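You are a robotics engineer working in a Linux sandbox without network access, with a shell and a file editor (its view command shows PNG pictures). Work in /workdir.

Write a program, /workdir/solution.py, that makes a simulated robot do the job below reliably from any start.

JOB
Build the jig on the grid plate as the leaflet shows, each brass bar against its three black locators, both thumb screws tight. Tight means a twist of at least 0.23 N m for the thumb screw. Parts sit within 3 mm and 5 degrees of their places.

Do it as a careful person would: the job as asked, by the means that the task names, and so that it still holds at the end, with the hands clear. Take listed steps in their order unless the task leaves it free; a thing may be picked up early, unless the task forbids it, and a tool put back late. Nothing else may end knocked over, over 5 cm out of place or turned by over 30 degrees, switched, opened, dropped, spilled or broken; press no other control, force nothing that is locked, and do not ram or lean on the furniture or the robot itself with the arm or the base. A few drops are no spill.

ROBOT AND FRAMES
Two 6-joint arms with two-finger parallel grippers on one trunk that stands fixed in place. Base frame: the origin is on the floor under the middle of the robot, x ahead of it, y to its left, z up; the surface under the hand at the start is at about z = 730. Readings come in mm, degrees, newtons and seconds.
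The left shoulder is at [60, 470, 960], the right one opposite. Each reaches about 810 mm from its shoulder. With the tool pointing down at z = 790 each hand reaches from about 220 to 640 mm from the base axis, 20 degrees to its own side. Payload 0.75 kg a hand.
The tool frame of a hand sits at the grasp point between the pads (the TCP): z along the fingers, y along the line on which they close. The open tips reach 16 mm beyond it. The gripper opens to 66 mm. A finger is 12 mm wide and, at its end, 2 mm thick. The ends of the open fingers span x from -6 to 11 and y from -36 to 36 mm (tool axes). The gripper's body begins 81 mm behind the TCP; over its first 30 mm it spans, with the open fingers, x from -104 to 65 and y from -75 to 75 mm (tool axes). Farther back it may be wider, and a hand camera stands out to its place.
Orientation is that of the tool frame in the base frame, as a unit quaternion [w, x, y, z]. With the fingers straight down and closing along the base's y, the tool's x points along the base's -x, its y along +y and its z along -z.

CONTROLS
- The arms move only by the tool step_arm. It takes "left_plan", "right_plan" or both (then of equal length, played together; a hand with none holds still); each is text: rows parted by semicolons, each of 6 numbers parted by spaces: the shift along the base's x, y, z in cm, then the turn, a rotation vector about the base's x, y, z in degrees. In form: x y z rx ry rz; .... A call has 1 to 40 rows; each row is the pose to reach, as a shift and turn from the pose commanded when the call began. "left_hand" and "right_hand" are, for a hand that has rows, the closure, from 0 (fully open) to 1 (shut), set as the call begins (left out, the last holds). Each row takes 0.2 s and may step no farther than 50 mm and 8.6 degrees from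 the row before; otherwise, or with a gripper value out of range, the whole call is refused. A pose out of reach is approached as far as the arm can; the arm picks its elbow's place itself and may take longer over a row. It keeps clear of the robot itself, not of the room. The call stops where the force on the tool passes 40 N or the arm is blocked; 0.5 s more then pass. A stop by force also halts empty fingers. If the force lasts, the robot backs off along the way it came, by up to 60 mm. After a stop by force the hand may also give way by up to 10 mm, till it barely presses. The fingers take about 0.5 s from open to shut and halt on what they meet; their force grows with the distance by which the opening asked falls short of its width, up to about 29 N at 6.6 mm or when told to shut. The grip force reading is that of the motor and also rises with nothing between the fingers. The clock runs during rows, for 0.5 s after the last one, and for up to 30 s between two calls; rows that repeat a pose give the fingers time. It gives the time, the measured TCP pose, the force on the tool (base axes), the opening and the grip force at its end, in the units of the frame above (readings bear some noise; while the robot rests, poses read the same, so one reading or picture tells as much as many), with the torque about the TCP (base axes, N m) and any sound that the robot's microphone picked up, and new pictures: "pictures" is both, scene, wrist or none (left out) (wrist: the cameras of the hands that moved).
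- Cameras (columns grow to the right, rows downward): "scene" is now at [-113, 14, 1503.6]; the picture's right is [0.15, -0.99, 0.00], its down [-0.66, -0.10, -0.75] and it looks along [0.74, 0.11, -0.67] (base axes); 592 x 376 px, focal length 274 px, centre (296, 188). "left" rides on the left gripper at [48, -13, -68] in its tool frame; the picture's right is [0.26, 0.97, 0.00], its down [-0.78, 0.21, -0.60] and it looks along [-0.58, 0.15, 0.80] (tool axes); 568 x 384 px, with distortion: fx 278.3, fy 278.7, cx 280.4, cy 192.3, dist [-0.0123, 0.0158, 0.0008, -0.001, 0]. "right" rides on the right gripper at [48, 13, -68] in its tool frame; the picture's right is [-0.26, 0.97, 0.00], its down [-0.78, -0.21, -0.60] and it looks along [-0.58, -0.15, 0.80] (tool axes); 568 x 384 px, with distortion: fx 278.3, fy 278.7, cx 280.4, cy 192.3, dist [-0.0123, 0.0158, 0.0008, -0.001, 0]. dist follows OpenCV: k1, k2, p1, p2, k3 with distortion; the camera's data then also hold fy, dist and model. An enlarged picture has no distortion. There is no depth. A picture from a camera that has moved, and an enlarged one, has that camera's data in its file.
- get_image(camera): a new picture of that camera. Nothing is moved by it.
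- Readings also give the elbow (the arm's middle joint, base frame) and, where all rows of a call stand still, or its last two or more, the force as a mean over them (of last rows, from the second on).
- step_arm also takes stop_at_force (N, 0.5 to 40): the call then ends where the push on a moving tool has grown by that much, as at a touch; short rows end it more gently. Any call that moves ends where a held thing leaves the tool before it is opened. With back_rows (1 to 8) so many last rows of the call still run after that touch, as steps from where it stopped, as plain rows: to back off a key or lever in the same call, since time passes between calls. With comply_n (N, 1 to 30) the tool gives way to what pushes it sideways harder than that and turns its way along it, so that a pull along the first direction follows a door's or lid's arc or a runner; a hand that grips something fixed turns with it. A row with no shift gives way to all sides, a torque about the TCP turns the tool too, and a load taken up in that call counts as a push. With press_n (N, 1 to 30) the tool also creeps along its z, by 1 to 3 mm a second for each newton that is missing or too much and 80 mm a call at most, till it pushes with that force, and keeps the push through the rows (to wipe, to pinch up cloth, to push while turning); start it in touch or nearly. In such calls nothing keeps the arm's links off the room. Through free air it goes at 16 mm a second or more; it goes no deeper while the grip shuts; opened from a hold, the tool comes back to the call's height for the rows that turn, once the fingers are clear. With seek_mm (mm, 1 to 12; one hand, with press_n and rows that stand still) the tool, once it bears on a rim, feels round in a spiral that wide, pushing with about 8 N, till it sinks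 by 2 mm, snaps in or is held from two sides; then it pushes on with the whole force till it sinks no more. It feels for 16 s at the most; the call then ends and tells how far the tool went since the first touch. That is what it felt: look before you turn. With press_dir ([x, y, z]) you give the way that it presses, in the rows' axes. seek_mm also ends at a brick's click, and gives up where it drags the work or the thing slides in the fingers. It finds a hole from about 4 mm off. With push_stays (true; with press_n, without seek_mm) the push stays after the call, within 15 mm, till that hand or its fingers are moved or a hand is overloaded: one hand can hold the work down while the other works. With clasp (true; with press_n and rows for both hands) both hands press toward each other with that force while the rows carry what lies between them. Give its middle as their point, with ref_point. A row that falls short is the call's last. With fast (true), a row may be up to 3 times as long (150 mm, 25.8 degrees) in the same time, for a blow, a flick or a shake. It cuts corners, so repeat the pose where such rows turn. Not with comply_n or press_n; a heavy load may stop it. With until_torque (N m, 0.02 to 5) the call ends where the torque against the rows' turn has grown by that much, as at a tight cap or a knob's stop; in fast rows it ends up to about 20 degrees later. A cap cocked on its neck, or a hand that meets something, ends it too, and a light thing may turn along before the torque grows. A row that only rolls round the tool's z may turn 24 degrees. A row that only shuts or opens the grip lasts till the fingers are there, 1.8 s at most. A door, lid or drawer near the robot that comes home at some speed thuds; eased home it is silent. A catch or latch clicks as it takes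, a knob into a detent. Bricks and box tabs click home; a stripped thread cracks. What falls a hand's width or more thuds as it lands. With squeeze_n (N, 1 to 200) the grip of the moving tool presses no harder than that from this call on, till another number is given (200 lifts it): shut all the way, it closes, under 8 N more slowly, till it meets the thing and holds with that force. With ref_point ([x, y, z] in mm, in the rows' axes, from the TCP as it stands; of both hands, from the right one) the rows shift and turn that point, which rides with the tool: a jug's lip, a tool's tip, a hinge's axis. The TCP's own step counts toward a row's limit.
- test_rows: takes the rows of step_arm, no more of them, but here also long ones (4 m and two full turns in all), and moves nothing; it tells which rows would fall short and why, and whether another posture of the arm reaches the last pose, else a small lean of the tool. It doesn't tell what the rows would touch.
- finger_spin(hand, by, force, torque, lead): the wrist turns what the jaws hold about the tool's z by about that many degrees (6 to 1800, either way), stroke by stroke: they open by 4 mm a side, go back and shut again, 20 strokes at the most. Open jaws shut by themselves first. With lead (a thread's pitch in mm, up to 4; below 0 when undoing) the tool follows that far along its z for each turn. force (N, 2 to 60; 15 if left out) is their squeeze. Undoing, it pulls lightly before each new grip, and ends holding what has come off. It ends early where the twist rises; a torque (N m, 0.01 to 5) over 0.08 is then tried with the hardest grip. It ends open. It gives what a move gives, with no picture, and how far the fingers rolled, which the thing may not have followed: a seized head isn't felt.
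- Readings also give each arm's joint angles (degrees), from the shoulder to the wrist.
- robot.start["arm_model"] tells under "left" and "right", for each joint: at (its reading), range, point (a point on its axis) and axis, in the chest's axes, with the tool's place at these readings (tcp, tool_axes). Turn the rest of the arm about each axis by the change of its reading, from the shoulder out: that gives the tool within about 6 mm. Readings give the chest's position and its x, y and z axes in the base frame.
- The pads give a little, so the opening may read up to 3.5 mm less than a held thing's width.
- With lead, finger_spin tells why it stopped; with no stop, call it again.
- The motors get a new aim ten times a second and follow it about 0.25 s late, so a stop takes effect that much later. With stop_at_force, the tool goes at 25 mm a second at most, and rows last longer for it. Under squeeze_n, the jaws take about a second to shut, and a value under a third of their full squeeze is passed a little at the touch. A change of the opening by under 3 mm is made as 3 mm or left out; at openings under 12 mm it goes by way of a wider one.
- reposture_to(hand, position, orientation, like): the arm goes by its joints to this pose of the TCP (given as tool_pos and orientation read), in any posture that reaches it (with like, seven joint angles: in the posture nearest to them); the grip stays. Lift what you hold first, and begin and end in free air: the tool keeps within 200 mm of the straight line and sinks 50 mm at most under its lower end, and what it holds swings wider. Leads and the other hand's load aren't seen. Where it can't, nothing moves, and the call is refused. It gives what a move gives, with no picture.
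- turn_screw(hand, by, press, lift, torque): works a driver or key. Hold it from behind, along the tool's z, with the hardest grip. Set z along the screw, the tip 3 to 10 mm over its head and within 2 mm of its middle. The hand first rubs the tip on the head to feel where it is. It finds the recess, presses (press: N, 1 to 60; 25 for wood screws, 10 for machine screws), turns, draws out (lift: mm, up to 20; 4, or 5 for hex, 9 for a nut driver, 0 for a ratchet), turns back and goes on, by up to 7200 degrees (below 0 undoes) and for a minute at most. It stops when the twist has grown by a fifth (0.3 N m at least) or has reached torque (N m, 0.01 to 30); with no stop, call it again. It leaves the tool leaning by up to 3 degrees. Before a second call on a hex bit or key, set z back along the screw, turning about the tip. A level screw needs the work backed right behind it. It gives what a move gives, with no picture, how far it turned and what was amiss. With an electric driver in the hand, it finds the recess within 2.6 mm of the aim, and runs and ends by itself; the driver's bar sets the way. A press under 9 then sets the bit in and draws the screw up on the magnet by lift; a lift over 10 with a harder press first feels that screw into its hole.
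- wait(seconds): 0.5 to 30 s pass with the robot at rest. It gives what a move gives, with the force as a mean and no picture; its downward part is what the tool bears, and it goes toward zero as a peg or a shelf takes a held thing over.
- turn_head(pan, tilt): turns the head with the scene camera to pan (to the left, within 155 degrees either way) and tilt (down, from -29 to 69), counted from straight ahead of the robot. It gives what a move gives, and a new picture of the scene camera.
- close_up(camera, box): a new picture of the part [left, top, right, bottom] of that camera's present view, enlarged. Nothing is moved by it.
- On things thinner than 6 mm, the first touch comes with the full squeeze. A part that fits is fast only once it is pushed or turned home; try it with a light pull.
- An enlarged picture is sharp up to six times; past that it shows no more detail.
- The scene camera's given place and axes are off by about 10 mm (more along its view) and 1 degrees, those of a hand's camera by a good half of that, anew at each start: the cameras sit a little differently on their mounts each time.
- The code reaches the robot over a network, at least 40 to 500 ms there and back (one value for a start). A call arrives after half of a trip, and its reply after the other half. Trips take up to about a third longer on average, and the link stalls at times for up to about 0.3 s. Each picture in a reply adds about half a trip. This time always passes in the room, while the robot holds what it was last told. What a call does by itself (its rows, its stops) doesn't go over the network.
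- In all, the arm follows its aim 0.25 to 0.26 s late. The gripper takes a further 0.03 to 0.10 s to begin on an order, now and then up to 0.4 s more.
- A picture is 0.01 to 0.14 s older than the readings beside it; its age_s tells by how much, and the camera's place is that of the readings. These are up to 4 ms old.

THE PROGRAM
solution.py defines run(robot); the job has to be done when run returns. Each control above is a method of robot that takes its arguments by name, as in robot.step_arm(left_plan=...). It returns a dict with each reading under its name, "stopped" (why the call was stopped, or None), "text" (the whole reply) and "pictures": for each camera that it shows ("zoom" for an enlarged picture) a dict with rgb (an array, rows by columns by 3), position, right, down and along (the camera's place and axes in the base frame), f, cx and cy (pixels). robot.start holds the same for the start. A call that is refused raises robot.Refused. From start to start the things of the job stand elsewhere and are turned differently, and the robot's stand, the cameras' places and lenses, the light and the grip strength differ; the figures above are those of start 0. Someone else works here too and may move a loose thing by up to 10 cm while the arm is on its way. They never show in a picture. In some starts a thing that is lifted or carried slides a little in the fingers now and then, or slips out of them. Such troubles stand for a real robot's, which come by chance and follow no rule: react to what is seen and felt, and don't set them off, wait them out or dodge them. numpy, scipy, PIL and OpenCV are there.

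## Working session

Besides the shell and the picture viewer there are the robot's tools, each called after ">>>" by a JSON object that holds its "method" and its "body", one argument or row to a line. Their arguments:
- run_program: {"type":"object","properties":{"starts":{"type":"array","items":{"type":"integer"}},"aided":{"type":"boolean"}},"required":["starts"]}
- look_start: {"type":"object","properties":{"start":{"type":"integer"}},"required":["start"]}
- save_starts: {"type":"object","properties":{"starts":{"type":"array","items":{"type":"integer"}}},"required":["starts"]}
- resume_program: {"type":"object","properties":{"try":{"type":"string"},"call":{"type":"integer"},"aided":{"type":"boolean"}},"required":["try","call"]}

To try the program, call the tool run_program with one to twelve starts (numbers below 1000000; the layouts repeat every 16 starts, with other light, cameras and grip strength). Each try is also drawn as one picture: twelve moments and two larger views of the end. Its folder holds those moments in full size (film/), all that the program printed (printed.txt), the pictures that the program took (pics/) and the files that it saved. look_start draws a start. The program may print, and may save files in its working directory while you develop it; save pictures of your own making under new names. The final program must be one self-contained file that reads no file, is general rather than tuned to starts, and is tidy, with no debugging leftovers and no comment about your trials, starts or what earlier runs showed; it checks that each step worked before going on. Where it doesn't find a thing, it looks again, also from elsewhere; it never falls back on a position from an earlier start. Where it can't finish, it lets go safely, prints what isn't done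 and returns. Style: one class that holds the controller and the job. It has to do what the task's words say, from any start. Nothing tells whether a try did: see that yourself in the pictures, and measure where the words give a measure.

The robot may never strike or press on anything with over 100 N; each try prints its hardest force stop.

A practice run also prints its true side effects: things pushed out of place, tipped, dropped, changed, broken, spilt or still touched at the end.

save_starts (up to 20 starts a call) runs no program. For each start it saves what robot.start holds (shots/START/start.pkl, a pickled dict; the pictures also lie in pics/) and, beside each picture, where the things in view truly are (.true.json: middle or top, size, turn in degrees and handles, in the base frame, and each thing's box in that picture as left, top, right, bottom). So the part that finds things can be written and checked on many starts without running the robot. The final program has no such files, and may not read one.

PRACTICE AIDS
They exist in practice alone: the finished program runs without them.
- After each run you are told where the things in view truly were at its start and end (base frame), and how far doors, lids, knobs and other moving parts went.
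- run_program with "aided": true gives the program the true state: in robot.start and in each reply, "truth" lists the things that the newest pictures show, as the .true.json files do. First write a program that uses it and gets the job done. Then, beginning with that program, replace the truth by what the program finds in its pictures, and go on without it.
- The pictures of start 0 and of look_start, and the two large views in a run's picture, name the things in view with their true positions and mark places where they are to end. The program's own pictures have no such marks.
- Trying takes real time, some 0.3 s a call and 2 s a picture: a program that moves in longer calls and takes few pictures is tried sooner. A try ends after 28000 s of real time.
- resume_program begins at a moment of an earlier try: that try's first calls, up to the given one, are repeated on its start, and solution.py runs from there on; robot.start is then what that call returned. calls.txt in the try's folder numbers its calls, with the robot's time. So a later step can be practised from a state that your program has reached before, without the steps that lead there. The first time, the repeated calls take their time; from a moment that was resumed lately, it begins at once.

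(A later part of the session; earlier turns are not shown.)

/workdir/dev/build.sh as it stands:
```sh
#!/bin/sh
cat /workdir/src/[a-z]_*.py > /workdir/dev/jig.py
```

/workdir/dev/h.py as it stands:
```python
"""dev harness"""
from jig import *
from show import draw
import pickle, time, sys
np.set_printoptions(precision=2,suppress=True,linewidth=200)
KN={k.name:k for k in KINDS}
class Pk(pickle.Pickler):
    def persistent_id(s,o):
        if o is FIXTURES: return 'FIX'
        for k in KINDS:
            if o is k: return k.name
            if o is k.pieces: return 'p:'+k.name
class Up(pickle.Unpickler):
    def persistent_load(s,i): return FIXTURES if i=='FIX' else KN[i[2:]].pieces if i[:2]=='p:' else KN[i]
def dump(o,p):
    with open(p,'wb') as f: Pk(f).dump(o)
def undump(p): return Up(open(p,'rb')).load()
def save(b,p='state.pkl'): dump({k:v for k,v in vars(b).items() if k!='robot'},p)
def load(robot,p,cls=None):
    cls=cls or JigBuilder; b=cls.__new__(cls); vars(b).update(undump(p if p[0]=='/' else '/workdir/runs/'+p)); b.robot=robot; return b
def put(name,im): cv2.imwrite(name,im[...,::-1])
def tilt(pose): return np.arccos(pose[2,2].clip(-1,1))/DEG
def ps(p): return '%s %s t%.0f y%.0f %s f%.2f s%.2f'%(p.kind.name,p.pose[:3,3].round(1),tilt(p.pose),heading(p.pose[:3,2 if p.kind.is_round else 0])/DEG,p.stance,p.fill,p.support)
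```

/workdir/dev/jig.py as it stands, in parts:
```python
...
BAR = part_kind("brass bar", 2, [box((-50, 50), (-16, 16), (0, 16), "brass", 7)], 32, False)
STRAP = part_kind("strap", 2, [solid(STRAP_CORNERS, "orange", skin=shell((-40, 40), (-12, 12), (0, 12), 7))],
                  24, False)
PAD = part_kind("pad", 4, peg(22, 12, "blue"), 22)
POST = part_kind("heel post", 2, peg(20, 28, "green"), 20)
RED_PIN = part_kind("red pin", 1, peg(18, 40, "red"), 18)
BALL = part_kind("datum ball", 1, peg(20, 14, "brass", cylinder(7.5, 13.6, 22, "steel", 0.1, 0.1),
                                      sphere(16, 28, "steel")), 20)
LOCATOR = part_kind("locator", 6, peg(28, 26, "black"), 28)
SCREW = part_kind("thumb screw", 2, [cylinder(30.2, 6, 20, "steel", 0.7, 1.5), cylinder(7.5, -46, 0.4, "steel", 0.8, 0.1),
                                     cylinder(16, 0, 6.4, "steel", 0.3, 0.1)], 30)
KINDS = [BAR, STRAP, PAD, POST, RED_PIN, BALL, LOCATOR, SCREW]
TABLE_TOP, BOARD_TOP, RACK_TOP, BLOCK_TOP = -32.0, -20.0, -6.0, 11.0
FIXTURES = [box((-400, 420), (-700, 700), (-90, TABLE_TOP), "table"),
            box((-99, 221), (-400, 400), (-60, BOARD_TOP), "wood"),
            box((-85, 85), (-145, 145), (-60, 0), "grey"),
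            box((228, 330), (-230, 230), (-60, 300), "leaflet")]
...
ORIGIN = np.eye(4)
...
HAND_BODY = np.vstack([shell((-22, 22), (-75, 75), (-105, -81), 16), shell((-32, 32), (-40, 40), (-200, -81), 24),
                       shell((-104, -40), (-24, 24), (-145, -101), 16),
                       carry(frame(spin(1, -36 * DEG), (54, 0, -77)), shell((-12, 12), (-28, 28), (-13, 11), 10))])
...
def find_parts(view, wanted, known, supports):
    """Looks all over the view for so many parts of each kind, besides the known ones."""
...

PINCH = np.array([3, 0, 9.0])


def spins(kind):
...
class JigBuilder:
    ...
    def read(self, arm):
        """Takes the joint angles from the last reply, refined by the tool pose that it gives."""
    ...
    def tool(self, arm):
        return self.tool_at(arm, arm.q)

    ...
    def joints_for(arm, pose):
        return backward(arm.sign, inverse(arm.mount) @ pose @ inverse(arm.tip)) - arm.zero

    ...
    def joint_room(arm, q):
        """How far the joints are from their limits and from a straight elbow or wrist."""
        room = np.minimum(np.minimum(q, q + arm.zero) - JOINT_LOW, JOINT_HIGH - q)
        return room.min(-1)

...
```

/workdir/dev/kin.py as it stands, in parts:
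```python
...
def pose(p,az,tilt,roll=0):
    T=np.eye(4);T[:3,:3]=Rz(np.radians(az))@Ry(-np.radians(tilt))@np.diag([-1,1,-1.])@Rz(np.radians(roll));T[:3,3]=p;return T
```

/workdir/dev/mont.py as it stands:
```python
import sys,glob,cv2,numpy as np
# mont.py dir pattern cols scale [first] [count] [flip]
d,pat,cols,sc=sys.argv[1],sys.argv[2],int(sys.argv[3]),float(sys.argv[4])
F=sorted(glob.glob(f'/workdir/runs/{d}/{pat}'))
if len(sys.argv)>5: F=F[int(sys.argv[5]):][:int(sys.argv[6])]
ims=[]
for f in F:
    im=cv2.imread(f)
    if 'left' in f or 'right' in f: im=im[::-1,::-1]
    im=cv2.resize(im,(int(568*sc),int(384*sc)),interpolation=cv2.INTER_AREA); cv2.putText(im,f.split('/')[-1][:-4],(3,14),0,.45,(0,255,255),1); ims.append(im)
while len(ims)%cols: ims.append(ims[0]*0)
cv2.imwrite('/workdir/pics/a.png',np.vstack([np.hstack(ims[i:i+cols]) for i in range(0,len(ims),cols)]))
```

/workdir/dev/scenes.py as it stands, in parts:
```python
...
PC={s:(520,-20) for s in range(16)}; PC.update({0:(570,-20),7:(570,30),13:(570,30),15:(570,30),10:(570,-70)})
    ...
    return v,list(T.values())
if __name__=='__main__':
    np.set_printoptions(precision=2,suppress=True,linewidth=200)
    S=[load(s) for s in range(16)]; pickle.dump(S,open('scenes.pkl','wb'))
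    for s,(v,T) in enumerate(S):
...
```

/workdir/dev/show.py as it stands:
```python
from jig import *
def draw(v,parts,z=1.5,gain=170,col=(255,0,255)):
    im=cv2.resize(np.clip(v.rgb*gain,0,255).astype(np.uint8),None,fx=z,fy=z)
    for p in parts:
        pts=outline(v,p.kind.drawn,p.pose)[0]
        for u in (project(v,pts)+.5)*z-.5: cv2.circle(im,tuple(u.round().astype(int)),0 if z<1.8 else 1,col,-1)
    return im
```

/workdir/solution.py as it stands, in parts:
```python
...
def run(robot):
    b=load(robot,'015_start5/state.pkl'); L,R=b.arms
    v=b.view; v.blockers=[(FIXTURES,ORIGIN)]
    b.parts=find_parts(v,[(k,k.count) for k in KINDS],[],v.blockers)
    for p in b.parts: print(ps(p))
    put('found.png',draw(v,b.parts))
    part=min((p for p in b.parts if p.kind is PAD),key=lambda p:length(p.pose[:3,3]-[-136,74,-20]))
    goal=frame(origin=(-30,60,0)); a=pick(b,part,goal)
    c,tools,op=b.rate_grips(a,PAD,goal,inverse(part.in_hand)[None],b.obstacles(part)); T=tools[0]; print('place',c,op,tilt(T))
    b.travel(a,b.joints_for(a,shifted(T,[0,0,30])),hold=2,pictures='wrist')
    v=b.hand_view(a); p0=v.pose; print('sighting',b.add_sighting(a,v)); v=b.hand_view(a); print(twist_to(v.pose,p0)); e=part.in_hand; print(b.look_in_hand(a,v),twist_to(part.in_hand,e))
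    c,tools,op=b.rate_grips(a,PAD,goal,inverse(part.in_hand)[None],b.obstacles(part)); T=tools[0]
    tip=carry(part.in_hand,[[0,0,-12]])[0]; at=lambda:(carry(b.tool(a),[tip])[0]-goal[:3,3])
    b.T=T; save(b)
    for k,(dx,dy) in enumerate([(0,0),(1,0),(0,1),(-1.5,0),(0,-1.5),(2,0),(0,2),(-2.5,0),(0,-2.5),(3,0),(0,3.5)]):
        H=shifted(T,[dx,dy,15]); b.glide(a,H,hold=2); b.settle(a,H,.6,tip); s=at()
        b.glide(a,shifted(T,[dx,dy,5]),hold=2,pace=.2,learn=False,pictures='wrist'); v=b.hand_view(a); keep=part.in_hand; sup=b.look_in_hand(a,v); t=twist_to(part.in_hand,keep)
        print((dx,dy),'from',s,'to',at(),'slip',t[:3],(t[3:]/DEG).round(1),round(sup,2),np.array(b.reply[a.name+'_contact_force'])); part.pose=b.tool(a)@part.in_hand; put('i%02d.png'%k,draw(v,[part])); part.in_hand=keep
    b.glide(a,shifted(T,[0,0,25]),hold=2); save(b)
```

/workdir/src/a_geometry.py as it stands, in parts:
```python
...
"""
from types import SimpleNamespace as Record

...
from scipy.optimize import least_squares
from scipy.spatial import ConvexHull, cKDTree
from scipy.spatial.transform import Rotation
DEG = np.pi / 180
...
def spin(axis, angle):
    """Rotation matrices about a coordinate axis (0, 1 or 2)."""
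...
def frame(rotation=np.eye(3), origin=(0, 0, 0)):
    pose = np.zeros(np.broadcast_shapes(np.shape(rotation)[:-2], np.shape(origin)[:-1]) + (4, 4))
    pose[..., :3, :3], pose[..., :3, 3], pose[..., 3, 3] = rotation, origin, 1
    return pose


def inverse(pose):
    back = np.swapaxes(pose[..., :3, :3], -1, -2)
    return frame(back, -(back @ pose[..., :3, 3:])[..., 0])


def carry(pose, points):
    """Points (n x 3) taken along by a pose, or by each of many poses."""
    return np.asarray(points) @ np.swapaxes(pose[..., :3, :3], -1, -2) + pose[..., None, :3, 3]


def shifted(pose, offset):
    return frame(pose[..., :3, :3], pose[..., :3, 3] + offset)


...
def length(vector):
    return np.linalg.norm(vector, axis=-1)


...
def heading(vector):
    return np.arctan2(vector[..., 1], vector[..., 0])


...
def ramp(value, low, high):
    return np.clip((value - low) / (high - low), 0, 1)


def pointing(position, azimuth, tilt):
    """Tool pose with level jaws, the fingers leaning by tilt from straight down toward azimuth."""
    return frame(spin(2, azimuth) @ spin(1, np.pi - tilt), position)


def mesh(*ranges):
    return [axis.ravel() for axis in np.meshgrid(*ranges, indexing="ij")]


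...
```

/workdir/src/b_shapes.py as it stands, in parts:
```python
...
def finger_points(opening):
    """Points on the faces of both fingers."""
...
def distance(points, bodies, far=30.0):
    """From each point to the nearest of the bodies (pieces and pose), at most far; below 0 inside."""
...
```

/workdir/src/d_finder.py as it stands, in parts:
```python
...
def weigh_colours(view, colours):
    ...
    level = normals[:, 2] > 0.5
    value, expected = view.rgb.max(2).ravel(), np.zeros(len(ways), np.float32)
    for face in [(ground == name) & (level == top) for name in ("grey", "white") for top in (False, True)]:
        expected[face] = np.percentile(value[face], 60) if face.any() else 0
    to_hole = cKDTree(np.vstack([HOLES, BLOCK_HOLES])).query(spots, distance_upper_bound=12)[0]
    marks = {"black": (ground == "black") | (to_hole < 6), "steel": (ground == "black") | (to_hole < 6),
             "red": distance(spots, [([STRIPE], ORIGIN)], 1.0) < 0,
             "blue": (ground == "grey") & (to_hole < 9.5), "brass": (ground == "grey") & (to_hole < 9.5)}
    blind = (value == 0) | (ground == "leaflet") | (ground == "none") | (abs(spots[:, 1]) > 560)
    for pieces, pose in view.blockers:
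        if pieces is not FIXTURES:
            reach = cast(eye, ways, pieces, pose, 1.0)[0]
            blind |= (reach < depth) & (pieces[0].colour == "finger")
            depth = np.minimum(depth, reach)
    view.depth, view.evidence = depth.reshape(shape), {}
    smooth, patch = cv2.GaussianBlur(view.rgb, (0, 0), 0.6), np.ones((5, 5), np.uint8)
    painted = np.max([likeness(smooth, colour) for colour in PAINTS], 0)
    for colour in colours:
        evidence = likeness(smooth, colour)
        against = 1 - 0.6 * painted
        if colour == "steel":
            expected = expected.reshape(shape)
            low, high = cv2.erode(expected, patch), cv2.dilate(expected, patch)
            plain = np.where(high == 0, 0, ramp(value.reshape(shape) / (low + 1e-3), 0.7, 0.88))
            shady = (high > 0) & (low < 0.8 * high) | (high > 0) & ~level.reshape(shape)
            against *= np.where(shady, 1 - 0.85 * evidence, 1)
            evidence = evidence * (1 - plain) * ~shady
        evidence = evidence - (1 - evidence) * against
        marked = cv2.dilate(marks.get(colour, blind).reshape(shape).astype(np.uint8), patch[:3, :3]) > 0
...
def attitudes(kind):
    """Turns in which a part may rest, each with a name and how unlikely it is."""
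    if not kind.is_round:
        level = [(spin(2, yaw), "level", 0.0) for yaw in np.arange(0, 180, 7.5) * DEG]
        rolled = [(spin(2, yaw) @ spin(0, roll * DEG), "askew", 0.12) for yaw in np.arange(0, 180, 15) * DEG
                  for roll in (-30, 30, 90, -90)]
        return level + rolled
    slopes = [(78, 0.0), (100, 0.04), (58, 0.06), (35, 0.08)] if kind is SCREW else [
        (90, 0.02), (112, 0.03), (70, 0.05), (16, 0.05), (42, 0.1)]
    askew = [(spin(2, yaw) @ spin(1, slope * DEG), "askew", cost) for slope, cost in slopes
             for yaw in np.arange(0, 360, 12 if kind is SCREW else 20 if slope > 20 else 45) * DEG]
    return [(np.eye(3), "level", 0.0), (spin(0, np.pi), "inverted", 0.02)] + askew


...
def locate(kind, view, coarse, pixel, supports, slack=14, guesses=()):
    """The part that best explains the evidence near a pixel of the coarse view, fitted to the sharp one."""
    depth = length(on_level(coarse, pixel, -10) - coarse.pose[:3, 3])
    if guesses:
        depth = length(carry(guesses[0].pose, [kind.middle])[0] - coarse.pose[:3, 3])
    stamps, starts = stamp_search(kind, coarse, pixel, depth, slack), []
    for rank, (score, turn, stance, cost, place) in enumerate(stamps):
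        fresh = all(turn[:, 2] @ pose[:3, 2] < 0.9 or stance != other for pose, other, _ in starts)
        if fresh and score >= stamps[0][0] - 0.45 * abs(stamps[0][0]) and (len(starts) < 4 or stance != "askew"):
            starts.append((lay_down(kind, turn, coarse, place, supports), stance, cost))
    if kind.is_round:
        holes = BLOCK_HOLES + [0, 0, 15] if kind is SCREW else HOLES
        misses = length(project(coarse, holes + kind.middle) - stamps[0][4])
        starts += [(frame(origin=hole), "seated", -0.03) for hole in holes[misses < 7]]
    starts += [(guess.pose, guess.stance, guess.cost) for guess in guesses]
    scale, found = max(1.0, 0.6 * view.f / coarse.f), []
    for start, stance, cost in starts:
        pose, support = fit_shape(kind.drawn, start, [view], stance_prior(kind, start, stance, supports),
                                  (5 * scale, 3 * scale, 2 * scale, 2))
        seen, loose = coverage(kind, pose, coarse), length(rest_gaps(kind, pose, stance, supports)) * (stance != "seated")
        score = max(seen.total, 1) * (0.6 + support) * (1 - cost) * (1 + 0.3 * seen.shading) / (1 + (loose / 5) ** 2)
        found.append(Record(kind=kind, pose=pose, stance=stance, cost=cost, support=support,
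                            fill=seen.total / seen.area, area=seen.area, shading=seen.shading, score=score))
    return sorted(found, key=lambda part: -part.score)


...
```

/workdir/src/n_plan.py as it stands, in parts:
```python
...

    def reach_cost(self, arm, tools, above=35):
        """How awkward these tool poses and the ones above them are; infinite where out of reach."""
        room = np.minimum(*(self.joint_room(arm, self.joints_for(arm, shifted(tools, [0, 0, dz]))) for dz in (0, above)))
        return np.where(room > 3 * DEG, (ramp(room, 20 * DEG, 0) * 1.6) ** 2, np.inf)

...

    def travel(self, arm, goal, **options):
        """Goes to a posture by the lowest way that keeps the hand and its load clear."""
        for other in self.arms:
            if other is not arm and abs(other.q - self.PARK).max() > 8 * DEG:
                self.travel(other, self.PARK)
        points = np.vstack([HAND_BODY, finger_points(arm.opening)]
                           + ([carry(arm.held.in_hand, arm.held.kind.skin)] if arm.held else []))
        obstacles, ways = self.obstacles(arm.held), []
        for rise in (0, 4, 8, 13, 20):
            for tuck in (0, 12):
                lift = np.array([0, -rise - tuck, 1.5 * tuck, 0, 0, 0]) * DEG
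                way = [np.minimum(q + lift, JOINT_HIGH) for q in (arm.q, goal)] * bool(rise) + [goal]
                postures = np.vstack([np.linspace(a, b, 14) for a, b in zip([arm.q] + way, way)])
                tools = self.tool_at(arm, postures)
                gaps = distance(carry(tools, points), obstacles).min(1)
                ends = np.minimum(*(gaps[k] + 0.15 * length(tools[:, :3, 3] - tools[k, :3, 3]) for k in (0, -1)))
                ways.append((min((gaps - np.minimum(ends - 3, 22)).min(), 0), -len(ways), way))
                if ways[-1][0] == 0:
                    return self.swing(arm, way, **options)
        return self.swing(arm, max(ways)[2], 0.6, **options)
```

View /workdir/pics/a.png

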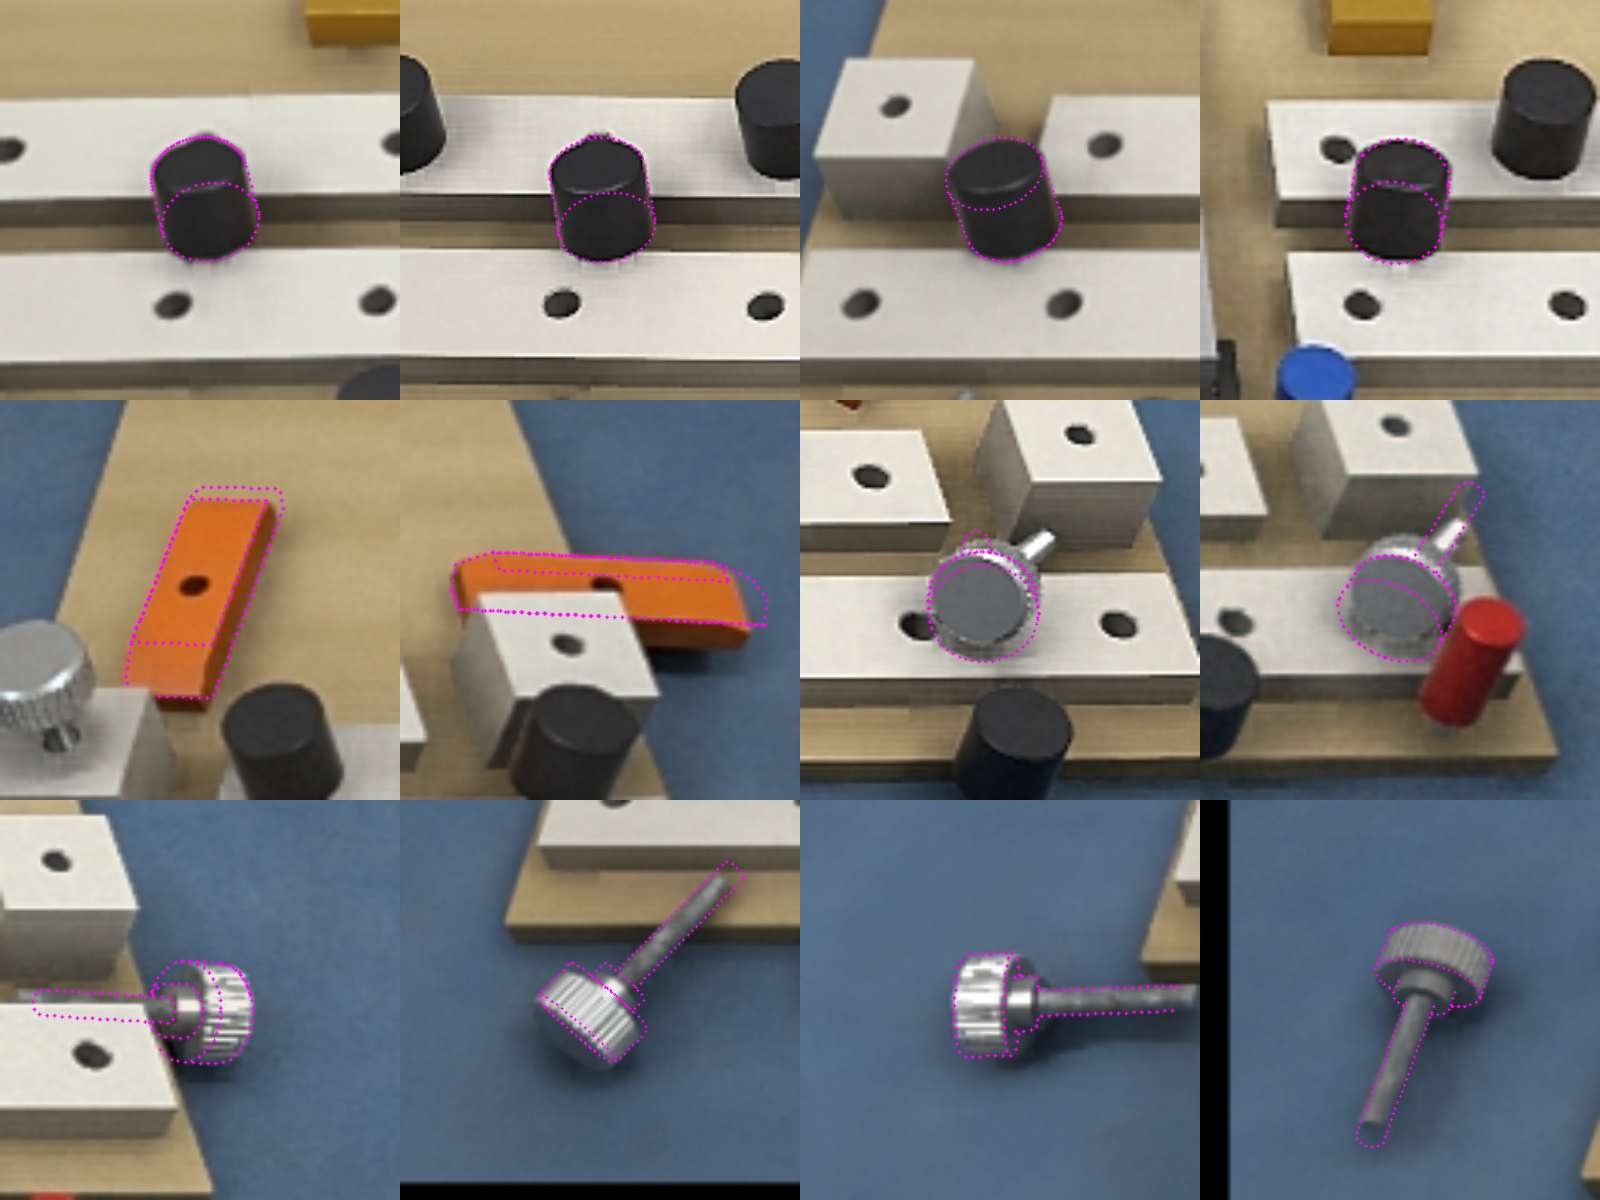

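```bash
cd /workdir; python3 - <<'E'
p='src/d_finder.py'; s=open(p).read()
s=s.replace("slopes = [(78, 0.0), (100, 0.04), (58, 0.06), (35, 0.08)] if kind is SCREW else [","slopes = [(77, 0.0), (90, 0.0), (104, 0.04), (62, 0.04), (40, 0.08)] if kind is SCREW else [")
s=s.replace("""| (abs(spots[:, 1]) > 560)""","""| (abs(spots[:, :2]) > [240, 560]).any(1)""")
s=s.replace("        against = 1 - 0.6 * painted\n","        against = (1 - 0.6 * painted) * np.where(ground == \"white\", 0.6, 1).reshape(shape)\n")
s=s.replace("fresh = all(turn[:, 2] @ pose[:3, 2] < 0.9 or stance != other for pose, other, _ in starts)","fresh = all(turn[:, 2] @ pose[:3, 2] < 0.978 or stance != other for pose, other, _ in starts)")
s=s.replace("(len(starts) < 4 or stance != \"askew\")","(len(starts) < 9 or stance != \"askew\")")
s=s.replace("    for rank, (score, turn, stance, cost, place) in enumerate(stamps):","    for score, turn, stance, cost, place in stamps:")
open(p,'w').write(s)
E
dev/build.sh; cd dev; (python3 t11.py 0 1 2 3 4 5 6 7 > /tmp/a.txt &  python3 t11.py 8 9 10 11 12 13 14 15 >/tmp/b.txt; wait); cat /tmp/a.txt /tmp/b.txt
```

```text
0 n=20 6.6s || crew [ -57 -331    7] 74 f0.61 s0.46; crew [-132  309  -17] 91 f0.38 s0.61;
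1 n=20 6.9s | locator [-28. 189.] d4 tilt 16/14 f0.66 s0.64 | locator [-175.  216.] d1 tilt 179/180 f0.49 s0.82 || crew [ -64 -429  -19] 77 f0.48 s0.74; crew [-94 396  -5] 90 f0.52 s0.80;
2 n=20 5.9s | locator [-32. 241.] d10 tilt 84/14 f0.78 s0.73 || crew [ -28 -422  -19] 77 f0.49 s0.78; crew [-111  340  -16] 92 f0.25 s0.59;
3 n=19 7.0s | locator [-32. 331.] d10 tilt 77/16 f0.89 s0.67 || crew [ -33 -388   -5] 86 f0.62 s0.59;
4 n=20 5.4s | locator [-32. 243.] d10 tilt 83/15 f0.76 s0.73 || crew [  11 -459  -19] 77 f0.62 s0.56; crew [-58 395  -1] 84 f0.40 s0.52;
5 n=20 6.7s | strap [136. 319.] d3 tilt 0/0 f0.90 s0.88 || crew [   1 -370   26] 0 f0.63 s0.82; crew [-153  375  -16] 91 f0.22 s0.58;
6 n=20 5.1s || crew [-105 -412  -18] 84 f0.73 s0.67; crew [-13 406 -12] 106 f0.55 s0.62;
7 n=20 5.0s || crew [  1 370  26] 0 f0.59 s0.84; crew [  36 -394   -9] 64 f0.58 s0.49;
8 n=20 9.0s || crew [   2 -370   27] 0 f0.67 s0.80; crew [-38 464 -17] 86 f0.54 s0.57;
9 n=20 6.0s | strap [ 79. 355.] d8 tilt 0/0 f0.72 s0.77 | strap [  41. -399.] d42 tilt 33/0 f0.31 s0.50 || crew [  2 370  27] 0 f0.60 s0.81; crew [ -36 -488  -19] 77 f0.63 s0.58;
10 n=20 5.5s | locator [ -32. -304.] d10 tilt 84/14 f0.78 s0.67 || crew [ -3 458 -19] 78 f0.58 s0.79; crew [   1 -370   27] 0 f0.60 s0.84;
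11 n=20 5.0s || crew [-35 480 -18] 77 f0.72 s0.65; crew [   1 -370   26] 0 f0.60 s0.87;
12 n=20 5.8s | locator [  1. 190.] d1 tilt 0/0 f0.37 s0.84 || crew [-117  423  -17] 88 f0.70 s0.56; crew [   1 -370   26] 0 f0.59 s0.85;
13 n=20 5.5s | locator [  1. 190.] d1 tilt 0/0 f0.43 s0.84 | locator [ -32. -203.] d10 tilt 83/16 f0.86 s0.75 || crew [-118  488  -19] 77 f0.62 s0.63; crew [-131 -491  -19] 77 f0.71 s0.55;
14 n=20 6.0s | locator [-110.  297.] d0 tilt 95/96 f0.50 s0.62 || crew [-115  388  -17] 89 f0.72 s0.61; crew [ -58 -360    9] 88 f0.50 s0.51;
15 n=20 5.4s || ball [-112  115  -20] 0 f0.49 s0.80; crew [ -34 -403  -17] 90 f0.69 s0.68; crew [-70 471 -19] 77 f0.43 s0.60;
```

>>> {"method": "resume_program", "body": {
  "try": "runs/015_start5",
  "call": 42,
  "aided": true
}}

```text
start 5: the program ran to its end; ended at 209 s after 45 calls; force stops 0; side effects: grid pad is still touched; picture: runs/017_start5/film.png
truly, at the start (base frame, mm): rest pad middle [459.0, 170.0, 756.0], turned -90.0 degrees; rest pad middle [384.0, 54.0, 742.0], turned 177.0 degrees; locator middle [521.0, 170.0, 763.0], turned -90.0 degrees; locator middle [489.0, 230.0, 763.0], turned 127.0 degrees; locator middle [521.0, 290.0, 763.0], turned -90.0 degrees; heel post middle [394.0, 284.0, 750.0], turned 91.0 degrees; brass bar middle [624.0, 190.0, 750.0], turned -90.0 degrees; strap clamp middle [656.0, 299.0, 748.0], turned -108.0 degrees; rest pad middle [388.0, -373.0, 742.0], turned -60.0 degrees; rest pad middle [479.0, -428.0, 742.0], turned -86.0 degrees; locator middle [521.0, -210.0, 763.0], turned -90.0 degrees; locator middle [403.0, -249.0, 749.0], turned -106.0 degrees; locator middle [521.0, -330.0, 763.0], turned -90.0 degrees; heel post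 middle [375.0, -184.0, 750.0], turned 169.0 degrees; brass bar middle [624.0, -230.0, 750.0], turned -90.0 degrees; strap clamp middle [681.0, -320.0, 748.0], turned 31.0 degrees
truly, at the end (base frame, mm): rest pad middle [459.0, 170.0, 756.0], turned -90.0 degrees; rest pad middle [488.0, 41.0, 786.0], turned 95.0 degrees; locator middle [521.0, 170.0, 763.0], turned -90.0 degrees; locator middle [489.0, 230.0, 763.0], turned 127.0 degrees; locator middle [521.0, 290.0, 763.0], turned -90.0 degrees; heel post middle [394.0, 284.0, 750.0], turned 91.0 degrees; brass bar middle [624.0, 190.0, 750.0], turned -90.0 degrees; strap clamp middle [656.0, 299.0, 748.0], turned -108.0 degrees; rest pad middle [388.0, -373.0, 742.0], turned -60.0 degrees; rest pad middle [479.0, -428.0, 742.0], turned -86.0 degrees; locator middle [521.0, -210.0, 763.0], turned -90.0 degrees; locator middle [403.0, -249.0, 749.0], turned -106.0 degrees; locator middle [521.0, -330.0, 763.0], turned -90.0 degrees; heel post middle [375.0, -184.0, 750.0], turned 169.0 degrees; brass bar middle [624.0, -230.0, 750.0], turned -90.0 degrees; strap clamp middle [681.0, -320.0, 748.0], turned 31.0 degrees
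pad [-60.2 190.1  -5.4] t0 y12 seated f0.54 s0.77
heel post [-144.  -164.2  -20. ] t0 y-14 level f0.78 s0.85
heel post [-124.7  304.3  -20.1] t0 y-112 level f0.74 s0.83
red pin [-144.8  -91.2  -20. ] t0 y49 level f0.66 s0.87
datum ball [-132.   231.1  -20. ] t0 y180 level f0.67 s0.70
locator [-29.3 250.5  -6.1] t0 y-107 level f0.79 s0.78
locator [  2.1 190.2  -5.1] t0 y-23 seated f0.68 s0.88
locator [   2.  -190.3   -5.2] t0 y16 seated f0.67 s0.86
locator [   1.9 -310.3   -5.3] t0 y9 seated f0.64 s0.86
locator [  2.  310.3  -5.1] t0 y-14 seated f0.65 s0.87
locator [-115.9 -229.4  -20.1] t0 y140 level f0.65 s0.77
thumb screw [   1.5 -370.2   26.5] t0 y-25 seated f0.64 s0.85
thumb screw [-153.3  374.6  -16.6] t91 y-159 askew f0.23 s0.53
plan left 1.59 145.0119026606447 40.0 0.23
pad [-134.8   74.1  -20. ] t0 y-1 level f0.88 s0.76 -> pad [-135.5   73.3  -19.4] t0 y151 level f0.80 s0.86
at [ 0.12  0.24 -0.21]
at [ 0.12  0.24 -0.21]
closed 20.4 33.0 [ 0.52 -1.07  0.08]
lifted 20.4 support 0.71 [-0.27 -1.37  0.21] [ 0.04  0.29 -0.72]
place [0.09] [40.] 144.39428264420332
sighting True
[ 0.28  0.05  0.13 -0.    0.   -0.  ]
0.7572812161468363 [-0.13 -0.06  0.88  0.   -0.    0.01]
(0, 0) from [ 0.35 -0.3   3.03] to [ 0.24  0.05 -5.79] slip [ 0.36  0.05 -0.26] [-0.3  0.4  0. ] 0.59 [-10.5   6.3   3.9]
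(1, 0) from [0.86 0.03 3.61] to [ 1.76 -0.93  0.26] slip [ 0.25  0.06 -0.04] [-0.7  0.1 -0.5] 0.67 [-8.2  5.5  9.6]
(0, 1) from [ 0.02 -0.3   3.73] to [ 0.24 -0.63 -3.92] slip [ 0.26  0.07 -0.08] [-0.3  0.3 -0.1] 0.61 [-7.4  4.5  4.9]
(-1.5, 0) from [-1.08  0.14  2.85] to [-0.19 -0.35 -4.28] slip [ 0.43  0.03 -0.41] [-0.2  0.5 -0. ] 0.62 [0.6 0.6 4.1]
(0, -1.5) from [-0.4  -1.63  3.36] to [ 2.09 -3.85  0.42] slip [ 0.37  0.01 -0.34] [-0.5  0.2 -0.7] 0.68 [-9.7  8.2  6.8]
(2, 0) from [ 2.22 -0.45  3.61] to [ 2.13 -0.47  0.36] slip [0.2  0.11 0.05] [-0.7 -0.1 -0.5] 0.68 [-10.4   6.6  10. ]
(0, 2) from [-0.17  2.2   2.96] to [ 0.24 -0.26 -3.61] slip [ 0.4   0.04 -0.35] [-0.5  0.5 -0.5] 0.64 [-9.   5.9  3.6]
(-2.5, 0) from [-2.21  0.07  3.52] to [-0.15 -0.31 -4.28] slip [ 0.39  0.04 -0.31] [-0.   0.5  0. ] 0.62 [-6.7  5.3  4. ]
(0, -2.5) from [-0.03 -2.73  3.09] to [ 0.65 -3.15  0.42] slip [ 0.26 -0.01 -0.05] [-0.3  0.2 -0.2] 0.7 [-9.   7.2  8.5]
(3, 0) from [3.14 0.15 3.08] to [ 4.85 -2.41  0.79] slip [ 0.35  0.07 -0.3 ] [-0.8  0.1 -0.3] 0.7 [-10.5   7.    7.7]
(0, 3.5) from [0.51 3.42 2.46] to [1.67 2.57 0.64] slip [0.17 0.1  0.08] [-0.6 -0.  -0.3] 0.71 [-6.6  5.1  8.1]
```

```bash
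cd /workdir/runs/017_start5; python3 -c "
import cv2,numpy as np
I=[cv2.imread(f)[::-1,::-1] for f in ('p_look.png','p_hand.png','i00.png','i04.png')]
cv2.imwrite('../../pics/a.png',np.vstack([np.hstack(I[:2]),np.hstack(I[2:])]))"; tail -3 calls.txt
```

```text
85 206.1 s step_arm
86 207.7 s step_arm
87 209.4 s step_arm
```

View /workdir/pics/a.png

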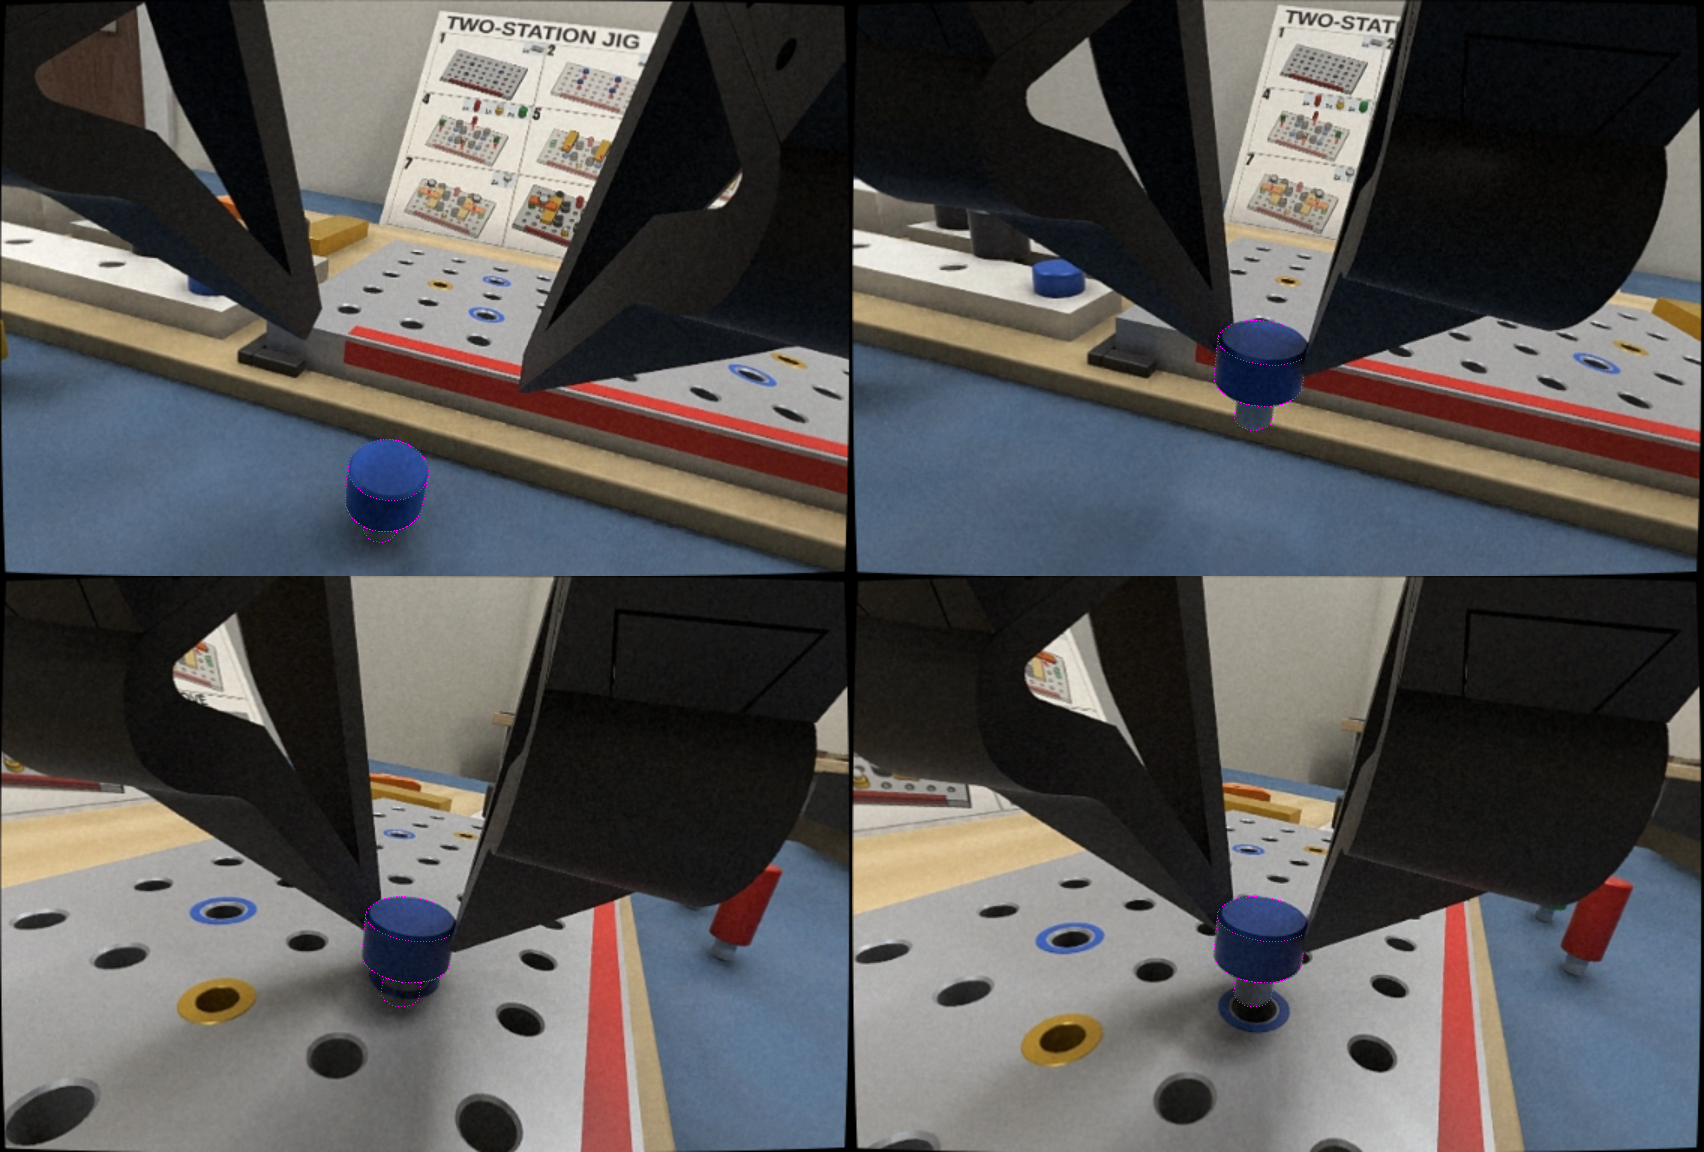

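```bash
cd /workdir
cat > src/e_grips.py <<'E'

# ---------------------------------------------------------------- holds

PINCH = np.array([3, 0, 9.0])


def spins(kind):
    """The turns about its own z that leave a part looking the same."""
    return frame(spin(2, np.arange(0, 360, 10 if kind.is_round else 180) * DEG))


@cache
def grips(name):
    """Poses of the tool in the frame of a part, with the PINCH point in it, and how poorly each holds."""
    kind = next(kind for kind in KINDS if kind.name == name)
    if kind.is_round:
        tilts = np.r_[np.arange(-170, -60, 10), np.arange(-60, 60, 5), np.arange(60, 181, 10)] * DEG
        tilt, place = mesh(tilts, np.arange(kind.high, kind.low - 1, -max(2, kind.high / 9)))
        poses = pointing(np.outer(place, Z), 0, tilt) @ frame(origin=-PINCH)
        face = np.outer(np.arange(kind.low + 0.25, kind.high - 1, 0.5), Z)
        enough, cost = 26, 2.0 * (tilt < 0) * (tilt > -70 * DEG)
    else:
        tilt, place, height = mesh(np.arange(-55, 56, 5) * DEG, np.arange(-24, 25, 4), kind.high - np.arange(0, 7, 2))
        poses = pointing(np.outer(place, X) + np.outer(height, Z), 0, tilt) @ frame(origin=-PINCH)
        face = np.transpose(mesh(np.arange(-35, 36), [0], np.arange(0.5, kind.high)))
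        enough, cost = 130, (place / (9 if kind is BAR else 20)) ** 2 + 1.0 * (tilt < 0)
    x, _, z = np.moveaxis(carry(inverse(poses), face), -1, 0)
    on_pad = (z < 16) & (z > -4) & (abs(x - 3) < 5 + 0.2 * (16 - z))
    share = np.minimum(on_pad.sum(1) / enough, 1)
    usable = share > 0.4
    return poses[usable], (cost + 6 * (1 - share) ** 2)[usable]


def resting_poses(kind, spot):
    """Ways to put a part down at a spot, each with the risk that it doesn't stay so."""
    slope = (77 if kind is SCREW else 90) * DEG * kind.is_round
    turns = [(spin(2, yaw) @ spin(1, slope), "askew" if slope else "level", 1.0)
             for yaw in np.arange(0, 360 if kind.is_round else 180, 30) * DEG]
    if kind.is_round and kind is not SCREW:
        turns.append((np.eye(3), "level", 1.5))
    for turn, stance, risk in turns:
        skin = (kind.skin - kind.middle) @ turn.T
        yield Record(pose=frame(turn, spot - turn @ kind.middle - skin[:, 2].min() * Z), stance=stance, risk=risk)
E
python3 - <<'E'
p='/workdir/src/a_geometry.py'; s=open(p).read()
s=s.replace("from types import SimpleNamespace","from functools import cache\nfrom types import SimpleNamespace")
open(p,'w').write(s)
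p='/workdir/src/n_plan.py'; s=open(p).read()
old=s[s.index("    def reach_cost("):s.index("    def travel(")]
new='''    def reach_cost(self, arm, tools, stay):
        """How awkward these tool poses and the ones above them are; infinite where out of reach."""
        low, high = (self.joints_for(arm, shifted(tools, rise * Z)) for rise in (0, HOVER))
        room = np.minimum(self.joint_room(arm, low), self.joint_room(arm, high))
        cost = (ramp(room, 20 * DEG, 0) * 1.6) ** 2 + stay * ramp(abs(high - arm.q).max(-1), 0, 40 * DEG)
        return np.where((room > 3 * DEG) & (abs(high - low).max(-1) < 40 * DEG), cost, np.inf)

    def rate_holds(self, arm, kind, pose, holds, obstacles, stay=0.0):
        """For each hold on a part in this pose: its cost, the best tool pose for it and the opening."""
        tools = pose @ spins(kind) @ holds[:, None]
        cost, opening = 12 * tools[..., 2, 1] ** 2, np.zeros(tools.shape[:2])
        cost[(tools[..., 2, 2] > -0.4) | (cost > 4)] = np.inf
        free = np.isfinite(cost)
        cost[free] += self.reach_cost(arm, tools[free], stay)
        free = np.isfinite(cost)
        if free.any():
            gap = distance(carry(tools[free], HAND_BODY), obstacles, 16.0).min(1)
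            cost[free] += np.where(gap > 3, 4 * ramp(gap, 16, 0) ** 2, np.inf)
            free = np.isfinite(cost)
        if free.any():
            plays = np.array([18, 12, 7])
            gaps = [distance(carry(tools[free], finger_points(kind.width + play)), obstacles, 5.0).min(1)
                    for play in (*plays, 0)]
            gaps = np.minimum(gaps[:-1], gaps[-1])
            costs = np.where(gaps > 0.3, 3 * ramp(gaps, 5, 0) ** 2, np.inf) + np.array([[0], [0.3], [1.5]])
            cost[free] += costs.min(0)
            opening[free] = kind.width + plays[costs.argmin(0)]
        best = np.arange(len(holds)), cost.argmin(1)
        return Record(cost=cost[best], tool=tools[best], opening=opening[best])

    def free_spots(self, part):
        """Places on the table before the board with room to put the part down, left, middle and right."""
        spots = np.transpose(mesh(np.arange(-230, -139, 15), np.arange(-390, 391, 15), [TABLE_TOP]))
        room = distance(spots + 6 * Z, [(FIXTURES[1:], ORIGIN)] + self.obstacles(part)[1:], 75.0)
        return [spots[np.argmax(room - 0.1 * length(spots[:, :2] - [-160, y]))] for y in (-260, 0, 260)]

    def plan_move(self, part, goal, stay=0.0):
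        """The first hold of the cheapest way to bring the part to the goal, putting it down between if need be."""
        kind, obstacles = part.kind, self.obstacles(part)
        holds, weakness = grips(kind.name)
        places = [Record(pose=part.pose), goal]
        for detour in (False, True):
            if detour:
                places += [rest for spot in self.free_spots(part) for rest in resting_poses(kind, spot)]
            for place in places[2 * detour:]:
                place.rates = [self.rate_holds(arm, kind, place.pose, holds, obstacles, stay * (place is places[0]))
                               for arm in self.arms]
            costs = np.array([[rate.cost for rate in place.rates] for place in places])
            moves = (costs[:, None] + costs + weakness).reshape(len(places), len(places), -1)
            legs = moves.min(2) + [0, 0] * (not detour) if not detour else moves.min(2) + [0, 0, *(
                3 + place.risk for place in places[2:])]
            onward = dijkstra(np.where(np.isfinite(legs), legs + 0.01, 0).T, indices=1)
            first = 1 + np.argmin((legs[0] + onward)[1:])
            total = legs[0, first] + onward[first]
            if total < (np.inf if detour else 9):
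                which, hold = divmod(moves[0, first].argmin(), len(holds))
                rate = places[0].rates[which]
                return Record(arm=self.arms[which], cost=total, tool=rate.tool[hold], opening=rate.opening[hold],
                              goal=places[first])
            if not np.isfinite(costs[0]).any():
                return None
        return None

'''
new=new.replace('''moves.min(2) + [0, 0] * (not detour) if not detour else moves.min(2) + [0, 0, *(
                3 + place.risk for place in places[2:])]''','''moves.min(2) + [0, 0, *(3 + place.risk for place in places[2:])]''')
s=s.replace(old,new); open(p,'w').write(s)
p='/workdir/src/e_grips.py'; s=open(p).read()
s=s.replace("PINCH = np.array([3, 0, 9.0])\n","PINCH = np.array([3, 0, 9.0])\nHOVER = 40.0\n"); open(p,'w').write(s)
p='/workdir/src/a_geometry.py'; s=open(p).read()
s=s.replace("from scipy.spatial import","from scipy.sparse.csgraph import dijkstra\nfrom scipy.spatial import"); open(p,'w').write(s)
E
cat > src/f_job.py <<'E'

# ---------------------------------------------------------------- the leaflet

def leaflet_steps():
    """The places of the parts, step by step; within a step, those farthest from the robot come first."""
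    def slots(kind, x, y, z=0, yaw=0):
        return [Record(kind=kind, pose=frame(spin(2, yaw), (x, side * y, z)), part=None,
                       stance="seated" if kind.is_round else "level") for side in ((1, -1) if y else (1,))]
    return [slots(PAD, 30, 60) + slots(PAD, -30, 60),
            slots(LOCATOR, 60, 60) + slots(LOCATOR, 30, 30) + slots(LOCATOR, -30, 30),
            slots(RED_PIN, 60, 0) + slots(BALL, -60, 0) + slots(POST, 0, 120),
            slots(BAR, -4, 60, 12), slots(STRAP, 0, 90, 28, np.pi / 2), slots(SCREW, 0, 90, 40)]
E
dev/build.sh; cd dev; cat > t19.py <<'E'
from h import *
from scenes import PC
import os
S=pickle.load(open('scenes.pkl','rb'))
def builder(s):
    b=load(None,'015_start5/state.pkl'); d=np.r_[np.subtract((520,-20),PC[s]),0]
    for a in b.arms: a.zero=np.zeros(6); a.tip=np.eye(4); a.mount=frame(origin=a.shoulder-[*PC[s],762])
    b.deck=(b.deck[0],frame(origin=-np.r_[PC[s],762]))
    f=f'/tmp/parts{s}.pkl'
    if not os.path.exists(f):
        v,T=S[s]; v.blockers=[(FIXTURES,ORIGIN)]; dump(find_parts(v,[(k,k.count) for k in KINDS],[],v.blockers),f)
    b.parts=undump(f); return b
if __name__=='__main__':
  for s in map(int,sys.argv[1:]):
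    b=builder(s); txt='%d:'%s; t=time.time(); done=[]
    for step in leaflet_steps():
        for slot in step:
            c=[p for p in b.parts if p.kind is slot.kind and not any(p is d for d in done)]
            if not c: continue
            p=max(c,key=lambda p:p.pose[1,3]*np.sign(slot.pose[1,3])); plan=b.plan_move(p,slot)
            if plan is None: txt+=' [NONE %s %s t%d y%d]'%(p.kind.name,p.pose[:3,3].round().astype(int),tilt(p.pose),heading(p.pose[:3,2*p.kind.is_round])/DEG)
            elif plan.goal is not slot or plan.cost>6: txt+=' [%s %.0f %s %s t%d y%d]'%('via' if plan.goal is not slot else 'hard',plan.cost,p.kind.name,p.pose[:3,3].round().astype(int),tilt(p.pose),heading(p.pose[:3,2*p.kind.is_round])/DEG)
            p.pose=slot.pose; done.append(p)
    print(txt,'%.0fs'%(time.time()-t),flush=True)
E
export OMP_NUM_THREADS=1; (python3 t19.py 0 1 2 3 4 5 6 7 > /tmp/a.txt &  python3 t19.py 8 9 10 11 12 13 14 15 >/tmp/b.txt; wait); cat /tmp/a.txt /tmp/b.txt
```

```text
0: 10s
1: [via 5 locator [-174  216   -6] t179 y4] [via 9 red pin [-164 -295  -23] t88 y-165] 26s
2: [NONE brass bar [133 167 -20] t0 y104] [NONE strap [169 357 -20] t0 y42] 12s
3: [via 9 locator [-138 -203  -17] t91 y171] 19s
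4: [via 11 red pin [-117 -385  -23] t89 y177] [hard 7 strap [130 410 -26] t28 y0] 20s
5: [NONE strap [139 320 -20] t0 y71] 13s
6: [via 8 pad [-182  332  -21] t90 y162] [via 9 red pin [-179 -283  -23] t89 y-170] [NONE strap [166 288 -20] t0 y83] 23s
7: [via 6 red pin [ -97 -302   -8] t0 y153] [NONE strap [ 167 -306  -20] t0 y114] [via 10 thumb screw [  36 -394   -9] t64 y48] 20s
8: [NONE brass bar [ 135 -138  -20] t0 y95] 13s
9: [NONE brass bar [126 147 -20] t0 y77] 13s
10: [via 8 pad [-132  406  -20] t0 y107] [via 9 pad [-129 -352  -20] t179 y-25] [NONE locator [  2 310  -5] t0 y2] [via 6 locator [  2 250  -5] t0 y16] [via 11 red pin [ -71 -454  -23] t90 y-145] [NONE brass bar [106 210 -20] t0 y0] [NONE strap [143 384 -20] t0 y162] [NONE strap [ 158 -306  -20] t0 y89] 45s
11: 14s
12: [NONE strap [ 155 -292  -20] t0 y76] 13s
13: [NONE strap [122 348 -20] t0 y90] 10s
14: [via 10 brass bar [ 136 -223  -20] t0 y145] 16s
15: [via 9 pad [-188 -230  -20] t179 y-52] [hard 7 locator [-102 -294  -15] t96 y-178] [via 6 red pin [-140 -335  -20] t0 y93] [NONE strap [ 179 -323  -20] t0 y120] 21s
```

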